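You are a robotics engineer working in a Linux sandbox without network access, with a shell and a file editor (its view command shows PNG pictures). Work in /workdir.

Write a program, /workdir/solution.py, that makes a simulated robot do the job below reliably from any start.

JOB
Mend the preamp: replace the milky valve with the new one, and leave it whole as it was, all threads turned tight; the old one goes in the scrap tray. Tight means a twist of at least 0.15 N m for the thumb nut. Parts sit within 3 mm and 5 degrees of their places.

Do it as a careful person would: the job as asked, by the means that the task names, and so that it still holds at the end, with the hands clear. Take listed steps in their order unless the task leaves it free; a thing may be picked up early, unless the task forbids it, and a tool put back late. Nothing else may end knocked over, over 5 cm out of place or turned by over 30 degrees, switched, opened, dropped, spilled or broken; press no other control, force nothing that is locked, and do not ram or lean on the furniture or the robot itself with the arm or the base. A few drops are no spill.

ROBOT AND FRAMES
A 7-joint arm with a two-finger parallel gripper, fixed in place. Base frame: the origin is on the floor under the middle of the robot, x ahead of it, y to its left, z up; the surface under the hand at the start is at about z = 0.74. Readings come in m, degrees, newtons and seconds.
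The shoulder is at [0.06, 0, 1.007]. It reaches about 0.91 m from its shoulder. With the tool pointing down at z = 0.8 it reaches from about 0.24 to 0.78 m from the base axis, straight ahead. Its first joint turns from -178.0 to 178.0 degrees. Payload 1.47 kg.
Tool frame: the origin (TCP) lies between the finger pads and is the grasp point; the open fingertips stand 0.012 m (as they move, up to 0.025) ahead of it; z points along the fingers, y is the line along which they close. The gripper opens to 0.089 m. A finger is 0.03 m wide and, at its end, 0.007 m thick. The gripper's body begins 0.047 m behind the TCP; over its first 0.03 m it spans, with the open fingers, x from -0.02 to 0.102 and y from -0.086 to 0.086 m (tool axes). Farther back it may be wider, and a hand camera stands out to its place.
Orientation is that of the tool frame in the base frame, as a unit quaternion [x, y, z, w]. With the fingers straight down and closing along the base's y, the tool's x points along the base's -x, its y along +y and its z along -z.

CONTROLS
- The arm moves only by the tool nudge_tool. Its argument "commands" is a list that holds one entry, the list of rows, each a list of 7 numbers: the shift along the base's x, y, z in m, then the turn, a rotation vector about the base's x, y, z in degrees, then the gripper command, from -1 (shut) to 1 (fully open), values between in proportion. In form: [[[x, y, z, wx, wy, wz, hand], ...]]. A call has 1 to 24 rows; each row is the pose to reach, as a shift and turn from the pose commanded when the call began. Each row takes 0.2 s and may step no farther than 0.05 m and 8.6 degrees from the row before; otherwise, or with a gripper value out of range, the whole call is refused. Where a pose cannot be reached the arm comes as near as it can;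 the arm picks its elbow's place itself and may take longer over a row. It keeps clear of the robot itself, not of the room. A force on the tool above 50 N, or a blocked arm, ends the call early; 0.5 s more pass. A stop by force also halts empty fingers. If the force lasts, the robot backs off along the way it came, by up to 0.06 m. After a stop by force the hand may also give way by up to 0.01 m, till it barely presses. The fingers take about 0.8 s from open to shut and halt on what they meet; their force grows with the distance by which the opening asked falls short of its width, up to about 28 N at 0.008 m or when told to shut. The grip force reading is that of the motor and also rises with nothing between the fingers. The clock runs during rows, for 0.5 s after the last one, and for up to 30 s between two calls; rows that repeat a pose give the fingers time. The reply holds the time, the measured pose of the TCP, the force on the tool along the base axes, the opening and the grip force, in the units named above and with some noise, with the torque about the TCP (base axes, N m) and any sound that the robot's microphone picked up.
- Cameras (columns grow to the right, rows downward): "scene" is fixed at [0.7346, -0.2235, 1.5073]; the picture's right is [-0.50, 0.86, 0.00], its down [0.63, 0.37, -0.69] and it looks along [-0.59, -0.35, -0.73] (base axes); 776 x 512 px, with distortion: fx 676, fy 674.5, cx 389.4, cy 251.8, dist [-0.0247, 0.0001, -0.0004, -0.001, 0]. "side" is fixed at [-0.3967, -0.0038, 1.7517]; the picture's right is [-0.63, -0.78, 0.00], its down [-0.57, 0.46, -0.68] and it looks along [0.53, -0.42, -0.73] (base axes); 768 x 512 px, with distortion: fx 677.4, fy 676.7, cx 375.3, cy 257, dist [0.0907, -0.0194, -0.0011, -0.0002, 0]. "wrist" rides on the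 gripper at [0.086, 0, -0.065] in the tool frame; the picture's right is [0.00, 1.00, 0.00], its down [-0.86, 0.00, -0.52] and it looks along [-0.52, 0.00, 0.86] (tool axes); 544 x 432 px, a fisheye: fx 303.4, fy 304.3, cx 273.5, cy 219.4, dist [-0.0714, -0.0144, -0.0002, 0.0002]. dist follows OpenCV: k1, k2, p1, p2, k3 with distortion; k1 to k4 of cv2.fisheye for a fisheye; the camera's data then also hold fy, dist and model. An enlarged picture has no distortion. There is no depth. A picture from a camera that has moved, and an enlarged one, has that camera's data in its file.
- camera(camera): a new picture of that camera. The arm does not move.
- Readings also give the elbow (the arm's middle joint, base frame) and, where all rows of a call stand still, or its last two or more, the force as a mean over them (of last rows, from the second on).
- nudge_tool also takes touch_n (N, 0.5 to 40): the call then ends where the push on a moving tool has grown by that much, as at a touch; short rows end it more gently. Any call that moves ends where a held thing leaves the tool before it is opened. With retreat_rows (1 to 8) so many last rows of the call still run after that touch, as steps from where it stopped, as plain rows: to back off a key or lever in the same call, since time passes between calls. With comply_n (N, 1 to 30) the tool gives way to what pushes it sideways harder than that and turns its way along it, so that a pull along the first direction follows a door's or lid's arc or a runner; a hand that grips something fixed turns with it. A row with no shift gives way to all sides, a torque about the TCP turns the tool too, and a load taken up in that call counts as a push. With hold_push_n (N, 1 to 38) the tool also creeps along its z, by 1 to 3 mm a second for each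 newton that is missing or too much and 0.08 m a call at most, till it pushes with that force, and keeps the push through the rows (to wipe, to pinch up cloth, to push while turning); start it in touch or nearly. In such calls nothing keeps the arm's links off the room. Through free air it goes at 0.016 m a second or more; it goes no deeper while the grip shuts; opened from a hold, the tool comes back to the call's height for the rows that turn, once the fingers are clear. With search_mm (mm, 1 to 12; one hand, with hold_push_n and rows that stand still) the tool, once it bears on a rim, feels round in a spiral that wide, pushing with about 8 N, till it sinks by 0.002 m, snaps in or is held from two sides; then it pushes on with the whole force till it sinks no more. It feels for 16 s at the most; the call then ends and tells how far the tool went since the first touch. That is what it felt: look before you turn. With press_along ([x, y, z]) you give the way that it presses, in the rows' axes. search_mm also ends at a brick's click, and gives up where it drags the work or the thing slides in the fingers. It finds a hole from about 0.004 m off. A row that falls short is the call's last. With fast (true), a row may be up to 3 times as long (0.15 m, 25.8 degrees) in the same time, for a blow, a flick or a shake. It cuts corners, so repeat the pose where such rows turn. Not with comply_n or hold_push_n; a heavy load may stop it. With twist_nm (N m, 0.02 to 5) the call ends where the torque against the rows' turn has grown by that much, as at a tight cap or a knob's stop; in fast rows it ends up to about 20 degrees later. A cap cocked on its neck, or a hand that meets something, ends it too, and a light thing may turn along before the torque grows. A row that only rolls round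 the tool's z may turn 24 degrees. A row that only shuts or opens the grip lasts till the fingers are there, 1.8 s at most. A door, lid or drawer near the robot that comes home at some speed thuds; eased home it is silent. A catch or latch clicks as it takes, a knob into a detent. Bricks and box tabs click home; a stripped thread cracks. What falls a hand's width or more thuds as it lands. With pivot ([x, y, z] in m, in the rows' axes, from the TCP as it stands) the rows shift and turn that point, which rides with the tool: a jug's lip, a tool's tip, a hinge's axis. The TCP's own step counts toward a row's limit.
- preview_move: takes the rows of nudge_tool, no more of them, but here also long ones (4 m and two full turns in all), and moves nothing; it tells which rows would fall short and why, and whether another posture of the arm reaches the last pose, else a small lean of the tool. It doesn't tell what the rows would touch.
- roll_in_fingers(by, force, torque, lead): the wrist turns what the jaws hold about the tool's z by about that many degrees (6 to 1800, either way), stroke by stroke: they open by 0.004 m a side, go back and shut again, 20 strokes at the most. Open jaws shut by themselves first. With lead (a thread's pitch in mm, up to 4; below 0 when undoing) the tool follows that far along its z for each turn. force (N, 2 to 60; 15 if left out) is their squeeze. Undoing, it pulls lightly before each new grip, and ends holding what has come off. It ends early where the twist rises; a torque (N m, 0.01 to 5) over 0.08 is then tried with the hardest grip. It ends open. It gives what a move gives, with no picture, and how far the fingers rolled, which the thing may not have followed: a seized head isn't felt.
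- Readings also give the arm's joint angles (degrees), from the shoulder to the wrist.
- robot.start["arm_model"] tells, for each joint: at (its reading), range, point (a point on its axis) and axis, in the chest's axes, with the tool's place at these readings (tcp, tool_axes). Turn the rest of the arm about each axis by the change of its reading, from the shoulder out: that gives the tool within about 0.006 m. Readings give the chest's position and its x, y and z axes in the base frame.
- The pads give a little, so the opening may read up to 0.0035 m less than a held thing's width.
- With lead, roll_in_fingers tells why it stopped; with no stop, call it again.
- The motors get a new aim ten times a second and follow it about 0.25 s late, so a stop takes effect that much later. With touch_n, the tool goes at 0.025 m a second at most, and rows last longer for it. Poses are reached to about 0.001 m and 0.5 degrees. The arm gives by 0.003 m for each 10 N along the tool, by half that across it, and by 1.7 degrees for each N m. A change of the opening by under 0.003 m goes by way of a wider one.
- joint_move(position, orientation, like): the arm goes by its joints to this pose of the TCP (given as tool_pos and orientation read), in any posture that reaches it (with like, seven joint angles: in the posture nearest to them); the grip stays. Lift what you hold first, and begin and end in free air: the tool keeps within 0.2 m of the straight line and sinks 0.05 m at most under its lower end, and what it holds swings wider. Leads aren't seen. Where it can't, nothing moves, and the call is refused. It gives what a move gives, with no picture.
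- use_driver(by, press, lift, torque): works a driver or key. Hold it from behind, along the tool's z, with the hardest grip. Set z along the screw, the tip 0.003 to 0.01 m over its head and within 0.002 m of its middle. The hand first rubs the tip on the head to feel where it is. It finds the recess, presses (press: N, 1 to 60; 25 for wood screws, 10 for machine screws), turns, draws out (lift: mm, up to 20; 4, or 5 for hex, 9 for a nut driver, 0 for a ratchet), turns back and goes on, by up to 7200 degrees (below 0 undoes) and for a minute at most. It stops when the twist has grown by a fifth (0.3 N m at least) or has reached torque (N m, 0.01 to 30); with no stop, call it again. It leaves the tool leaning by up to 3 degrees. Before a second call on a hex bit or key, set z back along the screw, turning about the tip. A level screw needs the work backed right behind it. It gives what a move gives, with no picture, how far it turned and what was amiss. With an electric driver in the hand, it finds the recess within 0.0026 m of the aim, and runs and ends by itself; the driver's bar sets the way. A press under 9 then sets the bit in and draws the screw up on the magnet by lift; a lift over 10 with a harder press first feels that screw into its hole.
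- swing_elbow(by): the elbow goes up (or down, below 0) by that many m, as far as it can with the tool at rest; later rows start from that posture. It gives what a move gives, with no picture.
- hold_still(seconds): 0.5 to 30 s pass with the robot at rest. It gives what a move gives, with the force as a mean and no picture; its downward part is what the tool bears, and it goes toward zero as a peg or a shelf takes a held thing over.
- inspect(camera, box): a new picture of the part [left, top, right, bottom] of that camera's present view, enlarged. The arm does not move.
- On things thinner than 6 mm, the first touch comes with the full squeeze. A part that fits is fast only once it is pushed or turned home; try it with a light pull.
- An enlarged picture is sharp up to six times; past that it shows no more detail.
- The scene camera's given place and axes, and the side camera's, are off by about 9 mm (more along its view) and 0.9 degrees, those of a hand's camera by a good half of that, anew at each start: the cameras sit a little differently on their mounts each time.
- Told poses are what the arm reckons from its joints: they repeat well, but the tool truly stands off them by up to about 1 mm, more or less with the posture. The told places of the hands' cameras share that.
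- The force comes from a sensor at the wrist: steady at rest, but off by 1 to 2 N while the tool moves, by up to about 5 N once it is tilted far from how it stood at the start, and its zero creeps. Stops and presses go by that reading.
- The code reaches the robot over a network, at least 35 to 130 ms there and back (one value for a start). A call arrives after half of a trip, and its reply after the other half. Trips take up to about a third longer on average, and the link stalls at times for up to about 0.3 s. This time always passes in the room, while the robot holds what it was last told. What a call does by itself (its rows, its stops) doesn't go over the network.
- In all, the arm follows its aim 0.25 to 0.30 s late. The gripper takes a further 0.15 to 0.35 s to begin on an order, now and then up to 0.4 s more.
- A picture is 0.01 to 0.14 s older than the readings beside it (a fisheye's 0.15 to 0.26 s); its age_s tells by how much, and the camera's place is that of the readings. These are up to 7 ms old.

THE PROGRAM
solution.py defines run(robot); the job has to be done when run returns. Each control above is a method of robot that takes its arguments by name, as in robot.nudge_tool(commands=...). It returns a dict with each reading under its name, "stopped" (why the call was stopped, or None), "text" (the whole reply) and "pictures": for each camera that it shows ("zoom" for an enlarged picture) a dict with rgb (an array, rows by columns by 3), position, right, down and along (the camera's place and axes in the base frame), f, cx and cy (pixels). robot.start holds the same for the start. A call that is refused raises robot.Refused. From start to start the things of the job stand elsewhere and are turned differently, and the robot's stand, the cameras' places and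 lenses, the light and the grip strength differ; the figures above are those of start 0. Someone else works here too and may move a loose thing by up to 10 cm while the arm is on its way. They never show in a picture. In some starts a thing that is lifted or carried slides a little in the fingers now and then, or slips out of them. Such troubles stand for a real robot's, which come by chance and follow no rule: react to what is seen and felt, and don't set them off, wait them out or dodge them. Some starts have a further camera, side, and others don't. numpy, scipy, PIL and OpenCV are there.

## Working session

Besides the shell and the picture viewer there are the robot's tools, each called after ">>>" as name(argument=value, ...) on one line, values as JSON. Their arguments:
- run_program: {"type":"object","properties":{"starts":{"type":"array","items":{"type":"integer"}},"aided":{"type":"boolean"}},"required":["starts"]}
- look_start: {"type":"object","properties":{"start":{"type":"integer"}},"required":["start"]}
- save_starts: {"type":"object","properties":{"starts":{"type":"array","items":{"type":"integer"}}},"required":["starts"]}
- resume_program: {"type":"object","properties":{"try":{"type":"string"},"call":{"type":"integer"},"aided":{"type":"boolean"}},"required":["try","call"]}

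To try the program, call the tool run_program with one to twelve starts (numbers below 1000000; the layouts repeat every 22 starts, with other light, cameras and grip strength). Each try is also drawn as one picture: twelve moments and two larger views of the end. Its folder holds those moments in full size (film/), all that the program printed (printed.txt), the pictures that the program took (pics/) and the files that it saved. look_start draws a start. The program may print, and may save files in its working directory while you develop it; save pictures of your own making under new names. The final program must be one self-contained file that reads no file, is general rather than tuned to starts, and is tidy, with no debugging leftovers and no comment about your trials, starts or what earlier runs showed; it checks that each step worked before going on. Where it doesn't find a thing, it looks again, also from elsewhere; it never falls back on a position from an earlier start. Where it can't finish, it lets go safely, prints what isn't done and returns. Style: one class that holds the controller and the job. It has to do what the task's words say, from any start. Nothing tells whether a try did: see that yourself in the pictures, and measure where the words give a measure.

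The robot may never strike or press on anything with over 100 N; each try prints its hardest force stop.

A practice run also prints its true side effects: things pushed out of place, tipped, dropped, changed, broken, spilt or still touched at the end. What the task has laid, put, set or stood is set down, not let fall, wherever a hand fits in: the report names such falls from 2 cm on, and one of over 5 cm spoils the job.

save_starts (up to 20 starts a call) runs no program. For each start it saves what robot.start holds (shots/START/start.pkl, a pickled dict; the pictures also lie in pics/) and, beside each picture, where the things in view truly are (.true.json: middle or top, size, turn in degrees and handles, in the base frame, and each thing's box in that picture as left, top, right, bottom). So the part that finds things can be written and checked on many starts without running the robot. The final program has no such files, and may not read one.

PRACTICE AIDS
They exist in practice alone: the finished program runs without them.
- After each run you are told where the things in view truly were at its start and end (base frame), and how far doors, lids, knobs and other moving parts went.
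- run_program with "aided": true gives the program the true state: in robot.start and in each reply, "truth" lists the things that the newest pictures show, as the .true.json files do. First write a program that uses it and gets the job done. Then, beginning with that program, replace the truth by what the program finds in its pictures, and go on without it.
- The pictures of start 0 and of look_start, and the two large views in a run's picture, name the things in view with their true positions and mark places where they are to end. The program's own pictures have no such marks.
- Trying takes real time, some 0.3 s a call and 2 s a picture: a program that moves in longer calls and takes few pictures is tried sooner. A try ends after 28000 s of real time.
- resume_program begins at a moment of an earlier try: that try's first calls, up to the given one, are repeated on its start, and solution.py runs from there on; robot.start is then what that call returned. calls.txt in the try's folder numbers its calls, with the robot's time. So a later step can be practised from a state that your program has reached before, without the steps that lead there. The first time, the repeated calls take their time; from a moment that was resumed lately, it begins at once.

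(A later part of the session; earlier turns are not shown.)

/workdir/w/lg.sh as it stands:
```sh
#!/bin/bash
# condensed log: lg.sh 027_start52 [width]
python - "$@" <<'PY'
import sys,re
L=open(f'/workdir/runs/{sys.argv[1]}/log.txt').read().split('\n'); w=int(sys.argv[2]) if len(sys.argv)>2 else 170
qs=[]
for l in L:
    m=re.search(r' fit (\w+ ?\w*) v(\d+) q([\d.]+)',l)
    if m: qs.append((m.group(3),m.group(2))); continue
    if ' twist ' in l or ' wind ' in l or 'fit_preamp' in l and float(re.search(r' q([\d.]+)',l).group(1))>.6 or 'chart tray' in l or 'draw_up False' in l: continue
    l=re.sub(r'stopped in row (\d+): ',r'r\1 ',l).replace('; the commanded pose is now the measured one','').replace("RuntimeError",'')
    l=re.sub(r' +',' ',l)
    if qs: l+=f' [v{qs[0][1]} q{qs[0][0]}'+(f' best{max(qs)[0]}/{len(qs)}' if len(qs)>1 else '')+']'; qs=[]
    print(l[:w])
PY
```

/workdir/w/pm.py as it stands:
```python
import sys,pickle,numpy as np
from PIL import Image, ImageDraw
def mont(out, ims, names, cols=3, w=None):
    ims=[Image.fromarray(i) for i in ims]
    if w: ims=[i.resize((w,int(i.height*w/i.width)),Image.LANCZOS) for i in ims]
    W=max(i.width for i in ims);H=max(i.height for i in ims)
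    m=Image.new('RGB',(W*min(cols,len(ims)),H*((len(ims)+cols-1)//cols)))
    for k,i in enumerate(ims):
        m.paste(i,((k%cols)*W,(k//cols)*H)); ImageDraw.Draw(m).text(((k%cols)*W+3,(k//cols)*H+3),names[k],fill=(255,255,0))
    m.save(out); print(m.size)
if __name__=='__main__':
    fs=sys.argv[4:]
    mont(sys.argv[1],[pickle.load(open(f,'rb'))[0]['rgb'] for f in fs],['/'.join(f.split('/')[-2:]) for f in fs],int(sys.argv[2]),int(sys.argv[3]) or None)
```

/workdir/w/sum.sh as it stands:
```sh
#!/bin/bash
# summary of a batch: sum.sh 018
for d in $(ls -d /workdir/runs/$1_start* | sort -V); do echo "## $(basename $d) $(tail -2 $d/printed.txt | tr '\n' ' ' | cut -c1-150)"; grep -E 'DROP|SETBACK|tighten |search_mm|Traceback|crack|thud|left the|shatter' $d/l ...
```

>>> run_program(starts=[112,113,114,115,116,117,118,119,120,121,122,123], aided=true)

```text
start 112: the program ran to its end; ended at 751 s after 425 calls; force stops 0; side effects: none; picture: runs/036_start112/film.png
truly, at the start (base frame, m): valve guard middle [0.566, -0.291, 0.859], turned -135.0 degrees; thumb nut middle [0.614, -0.243, 0.892], turned -135.0 degrees; thumb nut middle [0.518, -0.339, 0.892], turned -135.0 degrees; valve middle [0.585, -0.272, 0.828], turned -135.0 degrees; new valve middle [0.384, -0.203, 0.782], turned 132.0 degrees; milky valve middle [0.548, -0.309, 0.828], turned -135.0 degrees; scrap tray top [0.672, -0.127, 0.744], turned -125.0 degrees; preamp gain knob middle [0.491, -0.306, 0.764], turned to -140.0 degrees (shut -140.0, open 140.0); valve preamp middle [0.583, -0.308, 0.817], turned -135.0 degrees; scrap tray middle [0.672, -0.127, 0.754], turned -125.0 degrees
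truly, at the end (base frame, m): valve guard middle [0.566, -0.291, 0.859], turned -134.0 degrees; thumb nut middle [0.614, -0.242, 0.892], turned 83.0 degrees; thumb nut middle [0.518, -0.339, 0.892], turned 74.0 degrees; valve middle [0.584, -0.272, 0.828], turned -135.0 degrees; new valve middle [0.548, -0.309, 0.828], turned -135.0 degrees; milky valve middle [0.681, -0.132, 0.759], turned -134.0 degrees; scrap tray top [0.671, -0.127, 0.744], turned -125.0 degrees; pop shield middle [0.357, -0.541, 0.869], turned -85.0 degrees; valve preamp middle [0.583, -0.307, 0.817], turned -135.0 degrees; preamp gain knob middle [0.491, -0.306, 0.764], turned to -140.0 degrees (shut -140.0, open 140.0); valve holder middle [0.411, -0.411, 0.751], turned -145.0 degrees
truly, parts that move: preamp gain knob turns from -140 (shut) to 140 (open) degrees: -140 at the start, -140 to -140 on the way, -140 at the end; red power switch turns from -14 (shut) to 14 (open) degrees: -14 at the start, -14 to -14 on the way, -14 at the end; desktop synth cutoff knob turns from -140 (shut) to 140 (open) degrees: 75 at the start, 75 to 75 on the way, 75 at the end
Setback: the left nut is not where it was thought to be.
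The preamp is mended.
clock 750.9 real 967 looks 61

start 113: the program ran to its end; ended at 678 s after 395 calls; force stops 0; side effects: none; picture: runs/036_start113/film.png
truly, at the start (base frame, m): valve guard middle [0.566, -0.291, 0.859], turned -135.0 degrees; thumb nut middle [0.614, -0.243, 0.892], turned -135.0 degrees; thumb nut middle [0.518, -0.339, 0.892], turned -135.0 degrees; valve middle [0.585, -0.272, 0.828], turned -135.0 degrees; new valve middle [0.435, -0.285, 0.782], turned 124.0 degrees; milky valve middle [0.548, -0.309, 0.828], turned -135.0 degrees; scrap tray top [0.725, -0.18, 0.744], turned -137.0 degrees; pop shield middle [0.357, -0.541, 0.869], turned -85.0 degrees; stand stem middle [0.272, -0.499, 0.78], turned -135.0 degrees
truly, at the end (base frame, m): valve guard middle [0.566, -0.291, 0.859], turned -135.0 degrees; thumb nut middle [0.614, -0.242, 0.892], turned -91.0 degrees; thumb nut middle [0.518, -0.339, 0.892], turned 63.0 degrees; valve middle [0.584, -0.272, 0.828], turned -135.0 degrees; new valve middle [0.548, -0.309, 0.828], turned -136.0 degrees; milky valve middle [0.721, -0.179, 0.759], turned 35.0 degrees; scrap tray top [0.726, -0.181, 0.744], turned -137.0 degrees; pop shield middle [0.357, -0.541, 0.869], turned -85.0 degrees; valve preamp middle [0.583, -0.307, 0.817], turned -135.0 degrees; preamp gain knob middle [0.49, -0.306, 0.764], turned to -140.0 degrees (shut -140.0, open 140.0); valve holder middle [0.509, -0.486, 0.751], turned -161.0 degrees
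truly, parts that move: preamp gain knob turns from -140 (shut) to 140 (open) degrees: -140 at the start, -140 to -140 on the way, -140 at the end; red power switch turns from -14 (shut) to 14 (open) degrees: -14 at the start, -14 to -14 on the way, -14 at the end; desktop synth cutoff knob turns from -140 (shut) to 140 (open) degrees: 75 at the start, 75 to 75 on the way, 75 at the end; desktop synth volume knob turns from -140 (shut) to 140 (open) degrees: -60 at the start, -60 to -60 on the way, -60 at the end
The preamp is mended.
clock 678.1 real 895 looks 49

start 114: the program ran to its end; ended at 733 s after 429 calls; force stops 0; side effects: none; picture: runs/036_start114/film.png
truly, at the start (base frame, m): valve guard middle [0.556, 0.145, 0.859], turned -90.0 degrees; thumb nut middle [0.556, 0.213, 0.892], turned -90.0 degrees; thumb nut middle [0.556, 0.077, 0.892], turned -90.0 degrees; valve middle [0.556, 0.171, 0.828], turned -90.0 degrees; new valve middle [0.425, 0.303, 0.782], turned 48.0 degrees; milky valve middle [0.556, 0.119, 0.828], turned -90.0 degrees; scrap tray top [0.675, 0.328, 0.744], turned -97.0 degrees; pop shield middle [0.585, -0.18, 0.869], turned -40.0 degrees; preamp gain knob middle [0.513, 0.081, 0.764], turned to -140.0 degrees (shut -140.0, open 140.0); stand stem middle [0.495, -0.21, 0.78], turned -90.0 degrees; valve preamp middle [0.58, 0.145, 0.817], turned -90.0 degrees; shield holder middle [0.585, -0.18, 0.752], turned -40.0 degrees; valve holder middle [0.654, -0.053, 0.751], turned -72.0 degrees
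truly, at the end (base frame, m): valve guard middle [0.556, 0.145, 0.859], turned -90.0 degrees; thumb nut middle [0.555, 0.213, 0.892], turned -20.0 degrees; thumb nut middle [0.555, 0.077, 0.892], turned 160.0 degrees; valve middle [0.555, 0.171, 0.828], turned -90.0 degrees; new valve middle [0.555, 0.119, 0.828], turned -90.0 degrees; milky valve middle [0.671, 0.327, 0.759], turned 75.0 degrees; scrap tray top [0.676, 0.328, 0.744], turned -97.0 degrees; pop shield middle [0.585, -0.18, 0.869], turned -40.0 degrees; valve preamp middle [0.579, 0.145, 0.817], turned -90.0 degrees; preamp gain knob middle [0.513, 0.081, 0.764], turned to -140.0 degrees (shut -140.0, open 140.0); valve holder middle [0.654, -0.053, 0.751], turned -72.0 degrees
truly, parts that move: preamp gain knob turns from -140 (shut) to 140 (open) degrees: -140 at the start, -140 to -140 on the way, -140 at the end; red power switch turns from -14 (shut) to 14 (open) degrees: -14 at the start, -14 to -14 on the way, -14 at the end; desktop synth cutoff knob turns from -140 (shut) to 140 (open) degrees: 75 at the start, 75 to 75 on the way, 75 at the end; desktop synth volume knob turns from -140 (shut) to 140 (open) degrees: -60 at the start, -60 to -60 on the way, -60 at the end
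Setback: the right nut is not where it was thought to be.
The preamp is mended.
clock 732.9 real 981 looks 62

start 115: the program ran to its end; ended at 676 s after 395 calls; force stops 0; side effects: none; picture: runs/036_start115/film.png
truly, at the start (base frame, m): valve guard middle [0.245, -0.556, 0.859], turned -180.0 degrees; thumb nut middle [0.313, -0.556, 0.892], turned -180.0 degrees; thumb nut middle [0.177, -0.556, 0.892], turned -180.0 degrees; valve middle [0.271, -0.556, 0.828], turned -180.0 degrees; new valve middle [0.149, -0.383, 0.782], turned -61.0 degrees; milky valve middle [0.219, -0.556, 0.828], turned -180.0 degrees; scrap tray top [0.433, -0.566, 0.744], turned 168.0 degrees
truly, at the end (base frame, m): valve guard middle [0.245, -0.556, 0.859], turned -180.0 degrees; thumb nut middle [0.313, -0.555, 0.892], turned -100.0 degrees; thumb nut middle [0.177, -0.555, 0.892], turned 29.0 degrees; valve middle [0.271, -0.555, 0.828], turned 180.0 degrees; new valve middle [0.219, -0.555, 0.828], turned 179.0 degrees; milky valve middle [0.43, -0.564, 0.759], turned -20.0 degrees; scrap tray top [0.433, -0.567, 0.744], turned 168.0 degrees; pop shield middle [-0.08, -0.585, 0.869], turned -130.0 degrees; valve preamp middle [0.245, -0.579, 0.817], turned 180.0 degrees; preamp gain knob middle [0.181, -0.513, 0.764], turned to -140.0 degrees (shut -140.0, open 140.0); leaflet middle [0.251, -0.826, 0.873], turned 165.0 degrees; valve holder middle [0.027, -0.538, 0.751], turned 161.0 degrees
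truly, parts that move: red power switch turns from -14 (shut) to 14 (open) degrees: -14 at the start, -14 to -14 on the way, -14 at the end; preamp gain knob turns from -140 (shut) to 140 (open) degrees: -140 at the start, -140 to -140 on the way, -140 at the end; desktop synth cutoff knob turns from -140 (shut) to 140 (open) degrees: 75 at the start, 75 to 75 on the way, 75 at the end
The preamp is mended.
clock 675.6 real 895 looks 50

start 116: the program ran to its end; ended at 806 s after 456 calls; force stops 0; side effects: none; picture: runs/036_start116/film.png
truly, at the start (base frame, m): valve guard middle [0.602, -0.326, 0.859], turned -135.0 degrees; thumb nut middle [0.65, -0.278, 0.892], turned -135.0 degrees; thumb nut middle [0.554, -0.374, 0.892], turned -135.0 degrees; valve middle [0.62, -0.308, 0.828], turned -135.0 degrees; new valve middle [0.298, -0.354, 0.755], turned -104.0 degrees; milky valve middle [0.583, -0.344, 0.828], turned -135.0 degrees; scrap tray top [0.739, -0.216, 0.744], turned -137.0 degrees
truly, at the end (base frame, m): valve guard middle [0.601, -0.326, 0.859], turned -135.0 degrees; thumb nut middle [0.65, -0.278, 0.892], turned -50.0 degrees; thumb nut middle [0.553, -0.374, 0.892], turned 93.0 degrees; valve middle [0.62, -0.308, 0.828], turned -135.0 degrees; new valve middle [0.583, -0.344, 0.828], turned -134.0 degrees; milky valve middle [0.739, -0.213, 0.76], turned -127.0 degrees; scrap tray top [0.74, -0.217, 0.744], turned -137.0 degrees; pop shield middle [0.392, -0.576, 0.869], turned -85.0 degrees; preamp gain knob middle [0.526, -0.341, 0.764], turned to -140.0 degrees (shut -140.0, open 140.0); valve preamp middle [0.619, -0.343, 0.817], turned -135.0 degrees; valve holder middle [0.395, -0.371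, 0.751], turned -100.0 degrees
truly, parts that move: preamp gain knob turns from -140 (shut) to 140 (open) degrees: -140 at the start, -140 to -140 on the way, -140 at the end; red power switch turns from -14 (shut) to 14 (open) degrees: -14 at the start, -14 to -14 on the way, -14 at the end; desktop synth cutoff knob turns from -140 (shut) to 140 (open) degrees: 75 at the start, 75 to 75 on the way, 75 at the end
The preamp is mended.
clock 805.7 real 1033 looks 60

start 117: the program ran to its end; ended at 864 s after 527 calls; force stops 0; side effects: none; picture: runs/036_start117/film.png
truly, at the start (base frame, m): valve guard middle [0.637, -0.291, 0.859], turned -135.0 degrees; thumb nut middle [0.685, -0.243, 0.892], turned -135.0 degrees; thumb nut middle [0.589, -0.339, 0.892], turned -135.0 degrees; valve middle [0.655, -0.272, 0.828], turned -135.0 degrees; new valve middle [0.503, -0.407, 0.782], turned -35.0 degrees; milky valve middle [0.619, -0.309, 0.828], turned -135.0 degrees; scrap tray top [0.729, -0.137, 0.744], turned -144.0 degrees; pop shield middle [0.428, -0.541, 0.869], turned -85.0 degrees; stand stem middle [0.343, -0.499, 0.78], turned -135.0 degrees; stand base middle [0.291, -0.614, 0.758], turned -135.0 degrees; shield holder middle [0.428, -0.541, 0.752], turned -85.0 degrees; valve holder middle [0.464, -0.298, 0.751], turned -136.0 degrees
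truly, at the end (base frame, m): valve guard middle [0.637, -0.291, 0.859], turned -135.0 degrees; thumb nut middle [0.685, -0.243, 0.892], turned -76.0 degrees; thumb nut middle [0.589, -0.339, 0.892], turned 76.0 degrees; valve middle [0.655, -0.272, 0.828], turned -135.0 degrees; new valve middle [0.618, -0.309, 0.828], turned -135.0 degrees; milky valve middle [0.731, -0.14, 0.759], turned -147.0 degrees; scrap tray top [0.73, -0.137, 0.744], turned -144.0 degrees; pop shield middle [0.428, -0.541, 0.869], turned -85.0 degrees; preamp gain knob middle [0.561, -0.306, 0.764], turned to -140.0 degrees (shut -140.0, open 140.0); valve preamp middle [0.654, -0.308, 0.817], turned -135.0 degrees; valve holder middle [0.464, -0.298, 0.751], turned -136.0 degrees
truly, parts that move: preamp gain knob turns from -140 (shut) to 140 (open) degrees: -140 at the start, -140 to -140 on the way, -140 at the end; red power switch turns from -14 (shut) to 14 (open) degrees: -14 at the start, -14 to -14 on the way, -14 at the end; desktop synth cutoff knob turns from -140 (shut) to 140 (open) degrees: 75 at the start, 75 to 75 on the way, 75 at the end
Setback: the old valve slipped out of the fingers.
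Setback: there is no room to grip the old valve.
Setback: the old valve is not where it was thought to be.
Setback: the old valve is not where it was thought to be.
The preamp is mended.
clock 864.5 real 1136 looks 99

start 118: the program ran to its end; ended at 708 s after 405 calls; force stops 0; side effects: none; picture: runs/036_start118/film.png
truly, at the start (base frame, m): valve guard middle [0.556, 0.095, 0.859], turned -90.0 degrees; thumb nut middle [0.556, 0.163, 0.892], turned -90.0 degrees; thumb nut middle [0.556, 0.027, 0.892], turned -90.0 degrees; valve middle [0.556, 0.121, 0.828], turned -90.0 degrees; new valve middle [0.507, -0.129, 0.782], turned -11.0 degrees; milky valve middle [0.556, 0.069, 0.828], turned -90.0 degrees; scrap tray top [0.615, 0.29, 0.744], turned -74.0 degrees; pop shield middle [0.585, -0.23, 0.869], turned -40.0 degrees; valve holder middle [0.418, 0.033, 0.751], turned -90.0 degrees; preamp gain knob middle [0.513, 0.031, 0.764], turned to -140.0 degrees (shut -140.0, open 140.0); valve preamp middle [0.58, 0.095, 0.817], turned -90.0 degrees; stand stem middle [0.495, -0.26, 0.78], turned -90.0 degrees
truly, at the end (base frame, m): valve guard middle [0.556, 0.096, 0.859], turned -90.0 degrees; thumb nut middle [0.556, 0.163, 0.892], turned -15.0 degrees; thumb nut middle [0.555, 0.027, 0.892], turned 88.0 degrees; valve middle [0.556, 0.121, 0.828], turned -90.0 degrees; new valve middle [0.555, 0.069, 0.828], turned -90.0 degrees; milky valve middle [0.624, 0.294, 0.759], turned -82.0 degrees; scrap tray top [0.615, 0.29, 0.744], turned -74.0 degrees; pop shield middle [0.585, -0.23, 0.869], turned -40.0 degrees; valve preamp middle [0.58, 0.095, 0.817], turned -90.0 degrees; preamp gain knob middle [0.513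, 0.031, 0.764], turned to -140.0 degrees (shut -140.0, open 140.0); valve holder middle [0.418, 0.033, 0.751], turned -90.0 degrees
truly, parts that move: preamp gain knob turns from -140 (shut) to 140 (open) degrees: -140 at the start, -140 to -140 on the way, -140 at the end; red power switch turns from -14 (shut) to 14 (open) degrees: -14 at the start, -14 to -14 on the way, -14 at the end; desktop synth cutoff knob turns from -140 (shut) to 140 (open) degrees: 75 at the start, 75 to 75 on the way, 75 at the end; desktop synth volume knob turns from -140 (shut) to 140 (open) degrees: -60 at the start, -60 to -60 on the way, -60 at the end
The preamp is mended.
clock 708.4 real 945 looks 49

start 119: the program ran to its end; ended at 740 s after 438 calls; force stops 0; side effects: none; picture: runs/036_start119/film.png
truly, at the start (base frame, m): valve guard middle [0.538, 0.39, 0.859], turned -45.0 degrees; thumb nut middle [0.49, 0.438, 0.892], turned -45.0 degrees; thumb nut middle [0.586, 0.342, 0.892], turned -45.0 degrees; valve middle [0.52, 0.408, 0.828], turned -45.0 degrees; new valve middle [0.649, 0.277, 0.782], turned 76.0 degrees; milky valve middle [0.556, 0.371, 0.828], turned -45.0 degrees; scrap tray top [0.434, 0.578, 0.744], turned -59.0 degrees; valve preamp middle [0.555, 0.407, 0.817], turned -45.0 degrees; preamp gain knob middle [0.553, 0.314, 0.764], turned to -140.0 degrees (shut -140.0, open 140.0); scrap tray middle [0.434, 0.578, 0.754], turned -59.0 degrees; yellow synth lead middle [0.328, 0.613, 0.743]; valve holder middle [0.551, 0.253, 0.751], turned -49.0 degrees
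truly, at the end (base frame, m): valve guard middle [0.538, 0.389, 0.859], turned -45.0 degrees; thumb nut middle [0.49, 0.437, 0.892], turned -177.0 degrees; thumb nut middle [0.586, 0.341, 0.892], turned 161.0 degrees; valve middle [0.519, 0.408, 0.828], turned -45.0 degrees; new valve middle [0.556, 0.371, 0.828], turned -44.0 degrees; milky valve middle [0.432, 0.578, 0.759], turned 113.0 degrees; scrap tray top [0.435, 0.58, 0.744], turned -59.0 degrees; pop shield middle [0.788, 0.18, 0.869], turned 5.0 degrees; preamp gain knob middle [0.553, 0.314, 0.764], turned to -140.0 degrees (shut -140.0, open 140.0); valve preamp middle [0.555, 0.406, 0.817], turned -45.0 degrees; valve holder middle [0.551, 0.253, 0.751], turned -49.0 degrees
truly, parts that move: preamp gain knob turns from -140 (shut) to 140 (open) degrees: -140 at the start, -140 to -140 on the way, -140 at the end; red power switch turns from -14 (shut) to 14 (open) degrees: -14 at the start, -14 to -14 on the way, -14 at the end; desktop synth cutoff knob turns from -140 (shut) to 140 (open) degrees: 75 at the start, 75 to 75 on the way, 75 at the end; desktop synth volume knob turns from -140 (shut) to 140 (open) degrees: -60 at the start, -60 to -60 on the way, -60 at the end
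Setback: the guard slipped out of the fingers.
The preamp is mended.
clock 740.1 real 990 looks 62

start 120: the program ran to its end; ended at 902 s after 516 calls; force stops 0; side effects: none; picture: runs/036_start120/film.png
truly, at the start (base frame, m): valve guard middle [0.566, -0.291, 0.859], turned -135.0 degrees; thumb nut middle [0.614, -0.243, 0.892], turned -135.0 degrees; thumb nut middle [0.518, -0.339, 0.892], turned -135.0 degrees; valve middle [0.585, -0.272, 0.828], turned -135.0 degrees; new valve middle [0.668, -0.443, 0.782], turned -96.0 degrees; milky valve middle [0.548, -0.309, 0.828], turned -135.0 degrees; scrap tray top [0.745, -0.171, 0.744], turned -133.0 degrees; pop shield middle [0.357, -0.541, 0.869], turned -85.0 degrees; stand stem middle [0.272, -0.499, 0.78], turned -135.0 degrees; preamp gain knob middle [0.491, -0.306, 0.764], turned to -140.0 degrees (shut -140.0, open 140.0); valve holder middle [0.431, -0.413, 0.751], turned -118.0 degrees; shield holder middle [0.357, -0.541, 0.752], turned -85.0 degrees
truly, at the end (base frame, m): valve guard middle [0.566, -0.291, 0.859], turned -135.0 degrees; thumb nut middle [0.614, -0.242, 0.892], turned 75.0 degrees; thumb nut middle [0.518, -0.338, 0.892], turned 65.0 degrees; valve middle [0.584, -0.272, 0.828], turned -135.0 degrees; new valve middle [0.548, -0.309, 0.828], turned -134.0 degrees; milky valve middle [0.742, -0.168, 0.759], turned 39.0 degrees; scrap tray top [0.746, -0.171, 0.744], turned -133.0 degrees; pop shield middle [0.357, -0.541, 0.869], turned -85.0 degrees; valve preamp middle [0.583, -0.307, 0.817], turned -135.0 degrees; preamp gain knob middle [0.49, -0.305, 0.764], turned to -140.0 degrees (shut -140.0, open 140.0); valve holder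 middle [0.431, -0.413, 0.751], turned -118.0 degrees
truly, parts that move: preamp gain knob turns from -140 (shut) to 140 (open) degrees: -140 at the start, -140 to -140 on the way, -140 at the end; red power switch turns from -14 (shut) to 14 (open) degrees: -14 at the start, -14 to -14 on the way, -14 at the end; desktop synth cutoff knob turns from -140 (shut) to 140 (open) degrees: 75 at the start, 75 to 75 on the way, 75 at the end; desktop synth volume knob turns from -140 (shut) to 140 (open) degrees: -60 at the start, -60 to -60 on the way, -60 at the end
Setback: the new valve is not where it was thought to be.
Setback: the guard slipped out of the fingers.
The preamp is mended.
clock 901.9 real 1139 looks 84

start 121: the program ran to its end; ended at 736 s after 434 calls; force stops 0; side effects: none; picture: runs/036_start121/film.png
truly, at the start (base frame, m): valve guard middle [0.531, -0.397, 0.859], turned -135.0 degrees; thumb nut middle [0.579, -0.349, 0.892], turned -135.0 degrees; thumb nut middle [0.483, -0.445, 0.892], turned -135.0 degrees; valve middle [0.549, -0.378, 0.828], turned -135.0 degrees; new valve middle [0.365, -0.575, 0.782], turned -67.0 degrees; milky valve middle [0.513, -0.415, 0.828], turned -135.0 degrees; scrap tray top [0.609, -0.229, 0.744], turned -130.0 degrees; valve holder middle [0.346, -0.415, 0.751], turned -146.0 degrees
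truly, at the end (base frame, m): valve guard middle [0.531, -0.396, 0.859], turned -135.0 degrees; thumb nut middle [0.579, -0.348, 0.892], turned -73.0 degrees; thumb nut middle [0.483, -0.444, 0.892], turned 64.0 degrees; valve middle [0.549, -0.378, 0.828], turned -135.0 degrees; new valve middle [0.512, -0.415, 0.828], turned -135.0 degrees; milky valve middle [0.616, -0.234, 0.759], turned -138.0 degrees; scrap tray top [0.608, -0.228, 0.744], turned -130.0 degrees; pop shield middle [0.322, -0.647, 0.869], turned -85.0 degrees; preamp gain knob middle [0.455, -0.411, 0.764], turned to -140.0 degrees (shut -140.0, open 140.0); valve preamp middle [0.548, -0.413, 0.817], turned -135.0 degrees; valve holder middle [0.346, -0.415, 0.751], turned -146.0 degrees
truly, parts that move: preamp gain knob turns from -140 (shut) to 140 (open) degrees: -140 at the start, -140 to -140 on the way, -140 at the end; red power switch turns from -14 (shut) to 14 (open) degrees: -14 at the start, -14 to -14 on the way, -14 at the end; desktop synth cutoff knob turns from -140 (shut) to 140 (open) degrees: 75 at the start, 75 to 75 on the way, 75 at the end
The preamp is mended.
clock 736.4 real 951 looks 55

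start 122: the program ran to its end; ended at 698 s after 423 calls; force stops 0; side effects: none; picture: runs/036_start122/film.png
truly, at the start (base frame, m): valve guard middle [0.245, -0.506, 0.859], turned -180.0 degrees; thumb nut middle [0.313, -0.506, 0.892], turned -180.0 degrees; thumb nut middle [0.177, -0.506, 0.892], turned -180.0 degrees; valve middle [0.271, -0.506, 0.828], turned -180.0 degrees; new valve middle [0.225, -0.341, 0.782], turned 19.0 degrees; milky valve middle [0.219, -0.506, 0.828], turned -180.0 degrees; scrap tray top [0.435, -0.549, 0.744], turned -175.0 degrees; pop shield middle [-0.08, -0.535, 0.869], turned -130.0 degrees; stand stem middle [-0.11, -0.445, 0.78], turned 180.0 degrees; shield holder middle [-0.08, -0.535, 0.752], turned -130.0 degrees; valve holder middle [0.029, -0.465, 0.751], turned 150.0 degrees; stand base middle [-0.228, -0.49, 0.758], turned -180.0 degrees; preamp gain knob middle [0.181, -0.463, 0.764], turned to -140.0 degrees (shut -140.0, open 140.0); leaflet middle [-0.225, -0.789, 0.873], turned 180.0 degrees
truly, at the end (base frame, m): valve guard middle [0.245, -0.506, 0.859], turned 180.0 degrees; thumb nut middle [0.313, -0.505, 0.892], turned -140.0 degrees; thumb nut middle [0.177, -0.505, 0.892], turned 25.0 degrees; valve middle [0.271, -0.505, 0.828], turned 180.0 degrees; new valve middle [0.219, -0.505, 0.828], turned 179.0 degrees; milky valve middle [0.431, -0.545, 0.759], turned -4.0 degrees; scrap tray top [0.435, -0.549, 0.744], turned -175.0 degrees; pop shield middle [-0.08, -0.535, 0.869], turned -130.0 degrees; valve preamp middle [0.245, -0.529, 0.817], turned 180.0 degrees; preamp gain knob middle [0.181, -0.463, 0.764], turned to -140.0 degrees (shut -140.0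, open 140.0); valve holder middle [0.029, -0.465, 0.751], turned 150.0 degrees
truly, parts that move: preamp gain knob turns from -140 (shut) to 140 (open) degrees: -140 at the start, -140 to -140 on the way, -140 at the end; red power switch turns from -14 (shut) to 14 (open) degrees: -14 at the start, -14 to -14 on the way, -14 at the end; desktop synth cutoff knob turns from -140 (shut) to 140 (open) degrees: 75 at the start, 75 to 75 on the way, 75 at the end
The preamp is mended.
clock 697.5 real 957 looks 49

start 123: the program ran to its end; ended at 687 s after 400 calls; force stops 0; side effects: none; picture: runs/036_start123/film.png
truly, at the start (base frame, m): valve guard middle [0.195, -0.556, 0.859], turned -180.0 degrees; thumb nut middle [0.263, -0.556, 0.892], turned -180.0 degrees; thumb nut middle [0.127, -0.556, 0.892], turned -180.0 degrees; valve middle [0.221, -0.556, 0.828], turned -180.0 degrees; new valve middle [0.069, -0.395, 0.782], turned -92.0 degrees; milky valve middle [0.169, -0.556, 0.828], turned -180.0 degrees; scrap tray top [0.396, -0.514, 0.744], turned 0.0 degrees; pop shield middle [-0.13, -0.585, 0.869], turned -130.0 degrees; stand stem middle [-0.16, -0.495, 0.78], turned 180.0 degrees; valve holder middle [0.021, -0.576, 0.751], turned -175.0 degrees; preamp gain knob middle [0.131, -0.513, 0.764], turned to -140.0 degrees (shut -140.0, open 140.0); shield holder middle [-0.13, -0.585, 0.752], turned -130.0 degrees
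truly, at the end (base frame, m): valve guard middle [0.194, -0.556, 0.859], turned -180.0 degrees; thumb nut middle [0.263, -0.556, 0.892], turned -111.0 degrees; thumb nut middle [0.127, -0.556, 0.892], turned -8.0 degrees; valve middle [0.221, -0.556, 0.828], turned 180.0 degrees; new valve middle [0.169, -0.556, 0.828], turned -180.0 degrees; milky valve middle [0.394, -0.511, 0.759], turned -8.0 degrees; scrap tray top [0.396, -0.514, 0.744], turned 0.0 degrees; pop shield middle [-0.13, -0.585, 0.869], turned -130.0 degrees; valve preamp middle [0.195, -0.58, 0.817], turned 180.0 degrees; preamp gain knob middle [0.131, -0.513, 0.764], turned to -140.0 degrees (shut -140.0, open 140.0); leaflet middle [0.182, -0.801, 0.873], turned -167.0 degrees; valve holder middle [0.021, -0.576, 0.751], turned -175.0 degrees
truly, parts that move: preamp gain knob turns from -140 (shut) to 140 (open) degrees: -140 at the start, -140 to -140 on the way, -140 at the end; red power switch turns from -14 (shut) to 14 (open) degrees: -14 at the start, -14 to -14 on the way, -14 at the end; desktop synth cutoff knob turns from -140 (shut) to 140 (open) degrees: 75 at the start, 75 to 75 on the way, 75 at the end
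The preamp is mended.
clock 686.6 real 916 looks 50
```

```bash
cd /workdir; ls runs | tail -3; wc -l solution.py; w/sum.sh 036 200 | grep -v tighten; grep -h 'tighten ' runs/03[46]_*/log.txt | awk '{print $3}' | sort -n | tr '\n' ' '
```

```text
036_start121
036_start122
036_start123
1893 solution.py
## 036_start112 The preamp is mended. clock 750.9 real 967 looks 61 
 471.1  SETBACK ('the left nut is not where it was thought to be') ['refit_nut', 'start_nut', 'pick_up', 'locate', 'locate'] call 272 view 44
## 036_start113 The preamp is mended. clock 678.1 real 895 looks 49 
## 036_start114 The preamp is mended. clock 732.9 real 981 looks 62 
 577.1  SETBACK ('the right nut is not where it was thought to be') ['refit_nut', 'start_nut', 'pick_up', 'locate', 'locate'] call 339 view 49
## 036_start115 The preamp is mended. clock 675.6 real 895 looks 50 
## 036_start116 The preamp is mended. clock 805.7 real 1033 looks 60 
## 036_start117 The preamp is mended. clock 864.5 real 1136 looks 99 
 324.7  ! 189 {} z 0.8604 F [0.5, 0.0, 2.3] stopped in row 13: the held thing left the tool; the commanded pose is now the measured one
 328.6  SETBACK ('the old valve slipped out of the fingers') ['scrap_old_valve', 'lay_in_tray', 'travel', 'follow', 'nudge', 'nudge'] call 189 view 23
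 378.8  SETBACK ('there is no room to grip the old valve') ['scrap_old_valve', 'pick_up', 'choose_grasp', 'choose_grasp', ] call 221 view 35
 428.5  SETBACK ('the old valve is not where it was thought to be') ['scrap_old_valve', 'examine', 'locate', 'locate'] call 251 view 47
 474.8  SETBACK ('the old valve is not where it was thought to be') ['scrap_old_valve', 'examine', 'locate', 'locate'] call 281 view 59
## 036_start118 The preamp is mended. clock 708.4 real 945 looks 49 
## 036_start119 The preamp is mended. clock 740.1 real 990 looks 62 
 437.4  ! 261 {} z 0.8289 F [0.0, -1.8, 0.8] stopped in row 3: the held thing left the tool; the commanded pose is now the measured one
 438.5  SETBACK ('the guard slipped out of the fingers') ['refit_guard', 'travel', 'follow', 'nudge', 'nudge'] call 261 view 40
## 036_start120 The preamp is mended. clock 901.9 real 1139 looks 84 
 435.0  SETBACK ('the new valve is not where it was thought to be') ['fit_new_valve', 'fetch_new_valve', 'pick_up', 'locate', 'locate'] call 244 view 36
 592.5  ! 343 {} z 0.8487 F [-0.1, -0.2, 0.8] stopped in row 2: the held thing left the tool; the commanded pose is now the measured one
 594.7  SETBACK ('the guard slipped out of the fingers') ['refit_guard', 'travel', 'move', 'follow', 'nudge', 'nudge'] call 343 view 62
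## 036_start121 The preamp is mended. clock 736.4 real 951 looks 55 
## 036_start122 The preamp is mended. clock 697.5 real 957 looks 49 
## 036_start123 The preamp is mended. clock 686.6 real 916 looks 50 
 455.0  ! 271 {'hold_push_n': 5, 'search_mm': 4} z 0.8881 F [0.7, 0.3, -0.4] the tool went since the first touch: [-0.0015, 0.0011, -0.0126] | stopped in row 2: it sank and bears again, or is held fro
0.220 0.240 0.240 0.240 0.240 0.245 0.245 0.245 0.250 0.250 0.250 0.250 0.250 0.250 0.250 0.250 0.255 0.255 0.255 0.260 0.260 0.260 0.260 0.260 0.265 0.265 0.270 0.270 0.275 0.275 0.275 0.275 0.275 0.280 0.280 0.285 0.285 0.285 0.290 0.300 0.305 0.310 0.315 0.325 0.325 0.365 
```

```bash
cd /workdir && w/lg.sh 036_start117 190 | sed -n '/== scrap_old/,/== fit_new/p' | grep -v 'chart .* nut\|chart guard\|chart new\|preamp at' | head -60
```

```text
 302.7 == scrap_old_valve call 172
 305.8 located tray at (-172.0,-45.2,753.7) lean 0.0 err (-1.8,-0.2,-0.3) tilt 0 yaw 180 [v22 q1.00]
 305.8 grasp old valve h -178 lean 20 room 21 arm [ 0.6 19.55 73.2 117.6 ]
 318.1 ! 184 {} z 0.8634 F [0.0, 0.6, -0.6] heard: pop
 322.2 draw_up True 15.5 [-7.25, -0.62, -0.62, -0.5]
 324.7 way lean 35 dome -99 h 81 tilt 15 room [0.0342 0.0204] [ 0.56 15.54 42.8 -124.59]
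 324.7 ! 189 {} z 0.8604 F [0.5, 0.0, 2.3] r13 the held thing left the tool
 328.6 SETBACK ('the old valve slipped out of the fingers') ['scrap_old_valve', 'lay_in_tray', 'travel', 'follow', 'nudge', 'nudge'] call 189 view 23
 328.6 == recover call 189
 362.2 chart old valve at (16.0,-48.0,782.5) lean 0.0 err (7.3,-16.1,7.5) tilt 44 yaw 49
 362.2 == scrap_old_valve call 212
 371.1 located tray at (-171.1,-44.3,753.2) lean 0.0 err (-1.7,-1.5,-0.8) tilt 0 yaw 180 [v33 q0.96]
 378.8 located old valve at (17.8,-51.7,775.5) lean 9.1 err (3.4,-14.8,0.5) tilt 44 yaw 49 [v35 q0.23 best0.45/2]
 378.8 SETBACK ('there is no room to grip the old valve') ['scrap_old_valve', 'pick_up', 'choose_grasp', 'choose_grasp', 'require'] call 221 view 35
 378.8 == recover call 221
 412.8 chart old valve at (8.0,-44.0,782.5) lean 0.0 err (15.8,-13.3,7.5) tilt 44 yaw 49
 412.8 == scrap_old_valve call 243
 422.1 located tray at (-171.4,-44.2,753.3) lean 0.0 err (-1.4,-1.3,-0.7) tilt 0 yaw 180 [v45 q0.75]
 428.5 SETBACK ('the old valve is not where it was thought to be') ['scrap_old_valve', 'examine', 'locate', 'locate'] call 251 view 47 [v47 q0.18 best0.28/2]
 428.5 == recover call 251
 459.4 chart old valve at (-4.0,-24.0,802.5) lean 91.5 err (38.4,-19.0,27.5) tilt 44 yaw 179
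 459.4 == scrap_old_valve call 273
 468.4 located tray at (-171.6,-44.2,753.4) lean 0.0 err (-1.3,-1.3,-0.6) tilt 0 yaw 180 [v57 q0.79]
 474.8 SETBACK ('the old valve is not where it was thought to be') ['scrap_old_valve', 'examine', 'locate', 'locate'] call 281 view 59 [v59 q0.33 best0.33/3]
 474.8 == recover call 281
 505.6 chart old valve at (12.0,-68.0,775.7) lean 48.0 err (-4.0,0.8,0.7) tilt 44 yaw 124
 505.6 == scrap_old_valve call 303
 514.4 located tray at (-172.4,-43.6,753.6) lean 0.0 err (-0.3,-1.1,-0.4) tilt 0 yaw 180 [v69 q0.94]
 523.7 located old valve at (9.8,-64.4,774.6) lean 44.6 err (0.1,-0.2,-0.4) tilt 44 yaw 131 [v71 q0.58 best0.83/2]
 523.7 grasp old valve h -95 lean 0 room 4 arm [ 0.51 0. 46.87 24.02]
 526.9 located old valve at (10.3,-63.7,774.4) lean 44.6 err (0.3,-1.0,-0.6) tilt 44 yaw 131 [v72 q0.85 best0.93/2]
 526.9 grasp old valve h -95 lean 0 room 4 arm [ 0.51 0. 46.9 23.88]
 529.6 located old valve at (10.3,-64.0,774.8) lean 44.6 err (0.1,-0.8,-0.2) tilt 44 yaw 130 [v73 q0.85]
 535.3 way lean 50 dome 81 h -99 tilt 5 room [0.0291 0.0226] [ 0.62 3.72 70.16 40.37]
 539.2 located tray at (-172.8,-44.0,754.0) lean 0.0 err (-0.3,-0.5,-0.0) tilt 0 yaw 180 [v74 q1.00]
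 541.8 in hand old valve change (0.9,-1.1,0.5) at (-176.0,-53.8,813.9) lean 49.4 err (2.0,-0.3,-0.1) tilt 49 yaw 134 [v75 q0.35]
 544.6 ! 332 {'touch_n': 3} z 0.7954 F [0.0, 0.0, 0.9] r11 the force on the tool changed by as much as was asked; the commanded pose now lies on the row's line, as far along as the tool got
 547.3 lower gap -2.8 push 0.9
 551.6 let go at [ 0.735 -0.1474 0.7774] F [-0.7, -0.1, 6.2] grip 9.1 0.0284
 559.9 located tray at (-172.8,-42.5,754.2) lean 0.0 err (-0.3,-1.6,0.2) tilt 0 yaw 180 [v76 q0.84]
 559.9 located old valve at (-171.5,-38.5,760.1) lean 91.5 err (0.7,-2.3,1.1) tilt 92 yaw 59 [v77 q0.82 best0.83/3]
 559.9 == fit_new_valve call 342
```

```bash
cd /workdir && w/lg.sh 034_start111 190 | sed -n '/== fit_new/,/== refit_guard/p' | grep -v 'chart .* nut\|chart guard\|chart old\|preamp at' | head -50
```

```text
 374.2 == fit_new_valve call 210
 383.5 located new valve at (131.3,-64.8,755.1) lean 78.6 err (-2.0,-8.3,0.1) tilt 92 yaw -0 [v29 q0.48 best0.62/3]
 383.5 grasp new valve h -150 lean 30 room 4 arm [ 0.4 56.83 34.5 120.43]
 390.2 located new valve at (130.5,-65.5,755.0) lean 78.6 err (-1.9,-7.2,0.0) tilt 92 yaw -1 [v30 q0.50 best0.59/2]
 390.2 grasp new valve h -151 lean 30 room 4 arm [ 0.4 55.92 35.27 120.94]
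 394.3 located new valve at (131.4,-64.7,755.0) lean 78.6 err (-1.9,-8.4,-0.0) tilt 92 yaw -1 [v31 q0.50 best0.76/2]
 399.8 place new valve (200.0,-200.0,740.0) h 165 room 100 arm [ 0.34 53.89 61.89 29.89]
 406.9 in hand new valve change (-2.1,-0.1,3.3) at (197.9,-200.0,817.1) lean 3.0 err (0.3,0.2,-8.9) tilt 171 yaw 75 [v32 q0.48]
 413.2 lower gap -6.0 push -0.2
 413.2 let go at [ 0.2682 -0.3002 0.7994] F [-0.5, -0.4, -0.2] grip 28.5 0.0319
 429.2 SETBACK ('the new valve is not where it was thought to be') ['fit_new_valve', 'fetch_new_valve', 'examine', 'locate', 'locate'] call 244 view 34 [v34 q0.16 best0.27/2]
 429.2 == recover call 244
 462.6 chart new valve at (164.0,-180.0,756.5) lean 91.5 err (-9.6,-11.0,0.5) tilt 92 yaw -174
 462.6 == fit_new_valve call 266
 474.4 located new valve at (157.5,-182.2,756.6) lean 83.0 err (-6.6,-4.9,0.6) tilt 92 yaw 24 [v45 q0.48 best0.61/3]
 474.4 grasp new valve h 162 lean 30 room 23 arm [ 0.38 31.46 53.71 146.49]
 478.9 located new valve at (151.3,-181.1,759.5) lean 83.0 err (-1.4,-1.3,3.5) tilt 92 yaw -158 [v46 q0.35 best0.63/3]
 478.9 grasp new valve h -20 lean 60 room 64 arm [ 0.34 69.1 65.23 -160.02]
 491.1 located new valve at (152.7,-181.2,759.2) lean 83.0 err (-2.5,-2.2,3.2) tilt 92 yaw -158 [v47 q0.75 best0.95/3]
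 496.6 place new valve (220.0,-60.0,740.0) h 45 room 43 arm [ 0.37 47.14 19.84 -97.58]
 502.7 in hand new valve change (-0.2,0.1,0.8) at (220.8,-59.1,818.2) lean 1.0 err (0.8,2.4,2.2) tilt 9 yaw 110 [v48 q0.97]
 505.4 ! 288 {'touch_n': 3} z 0.8103 F [-0.4, -0.3, 0.3] r7 the force on the tool changed by as much as was asked; the commanded pose now lies on the row's line, as far along as the tool got
 507.4 ! 289 {'touch_n': 3} z 0.8103 F [-0.5, -0.6, -0.1] r3 the force on the tool changed by as much as was asked; the commanded pose now lies on the row's line, as far along as the tool go
 508.6 lower gap 2.4 push -0.1
 508.6 let go at [ 0.3693 -0.3914 0.8103] F [-0.5, -0.6, -0.1] grip 27.8 0.0289
 528.0 SETBACK ('the new valve is not where it was thought to be') ['fit_new_valve', 'fetch_new_valve', 'examine', 'locate', 'locate'] call 301 view 50 [v50 q0.19 best0.29/2]
 528.0 == recover call 301
 560.5 chart new valve at (252.0,-24.0,756.5) lean 91.5 err (5.5,-0.5,0.5) tilt 92 yaw 6
 560.5 == fit_new_valve call 323
 575.0 located new valve at (255.9,-27.0,756.9) lean 91.5 err (0.7,-1.1,0.9) tilt 92 yaw 10 [v61 q0.68 best0.71/3]
 575.0 grasp new valve h 44 lean 20 room 30 arm [ 0.42 37.79 19. -109.75]
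 589.9 located new valve at (255.9,-27.2,755.9) lean 91.5 err (0.5,-1.1,-0.1) tilt 92 yaw 10 [v62 q0.65 best0.85/3]
 589.9 grasp new valve h 44 lean 20 room 30 arm [ 0.42 37.94 18.69 -110.03]
 592.8 located new valve at (256.7,-26.9,754.9) lean 91.5 err (0.2,-1.8,-1.1) tilt 92 yaw 10 [v63 q0.78 best0.89/3]
 598.9 place new valve (218.9,-210.8,757.6) h 15 room 87 arm [ 0.29 51.68 21.95 -71.71]
 602.4 in hand new valve change (0.4,0.6,-0.6) at (258.9,-199.6,791.9) lean 91.1 err (0.5,-1.3,-0.1) tilt 92 yaw 21 [v64 q0.85]
 605.2 ! 348 {'touch_n': 3} z 0.7715 F [-0.3, -0.7, -0.6] r8 the force on the tool changed by as much as was asked; the commanded pose now lies on the row's line, as far along as the tool go
 607.4 lower gap -0.9 push -0.6
 607.4 let go at [ 0.237 -0.3407 0.7715] F [-0.3, -0.7, -0.6] grip 28.2 0.0289
 622.9 located new valve at (260.3,-199.2,756.4) lean 91.5 err (-0.3,-1.5,1.4) tilt 92 yaw 9 [v66 q0.86]
 622.9 grasp new valve h 15 lean 60 room 36 arm [ 0.5 31.04 90. -159.67]
 628.0 located new valve at (261.7,-199.3,756.1) lean 91.5 err (-1.3,-2.5,1.1) tilt 92 yaw 9 [v67 q0.74 best0.91/3]
 628.0 grasp new valve h 15 lean 60 room 33 arm [ 0.5 30.76 90.27 -159.74]
 630.8 located new valve at (261.3,-199.4,755.8) lean 91.5 err (-1.1,-2.1,0.8) tilt 92 yaw 9 [v68 q0.85]
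 636.9 place new valve (280.0,-200.0,740.0) h 15 room 89 arm [ 0.28 64.41 32.2 -56.35]
 641.8 in hand new valve change (0.7,0.3,0.4) at (280.2,-199.8,816.5) lean 0.3 err (1.2,0.8,1.5) tilt 0 yaw 102 [v69 q1.00]
 644.6 ! 373 {'touch_n': 3} z 0.8081 F [-0.4, -0.7, -0.6] r7 the force on the tool changed by as much as was asked; the commanded pose now lies on the row's line, as far along as the tool go
 646.6 ! 374 {'touch_n': 3} z 0.8082 F [-0.5, -0.2, -0.3] r3 the force on the tool changed by as much as was asked; the commanded pose now lies on the row's line, as far along as the tool go
 647.9 lower gap 2.0 push -0.3
 647.9 let go at [ 0.2339 -0.3358 0.8082] F [-0.5, -0.2, -0.3] grip 27.9 0.0289
```

```bash
cd /workdir && python w/pm.py /tmp/a.png 4 450 runs/034_start111/v0{28,29,31,45,47,61,67}.pkl runs/036_start117/v0{34,35,47,59,71}.pkl
```

```text
(1800, 1350)
```

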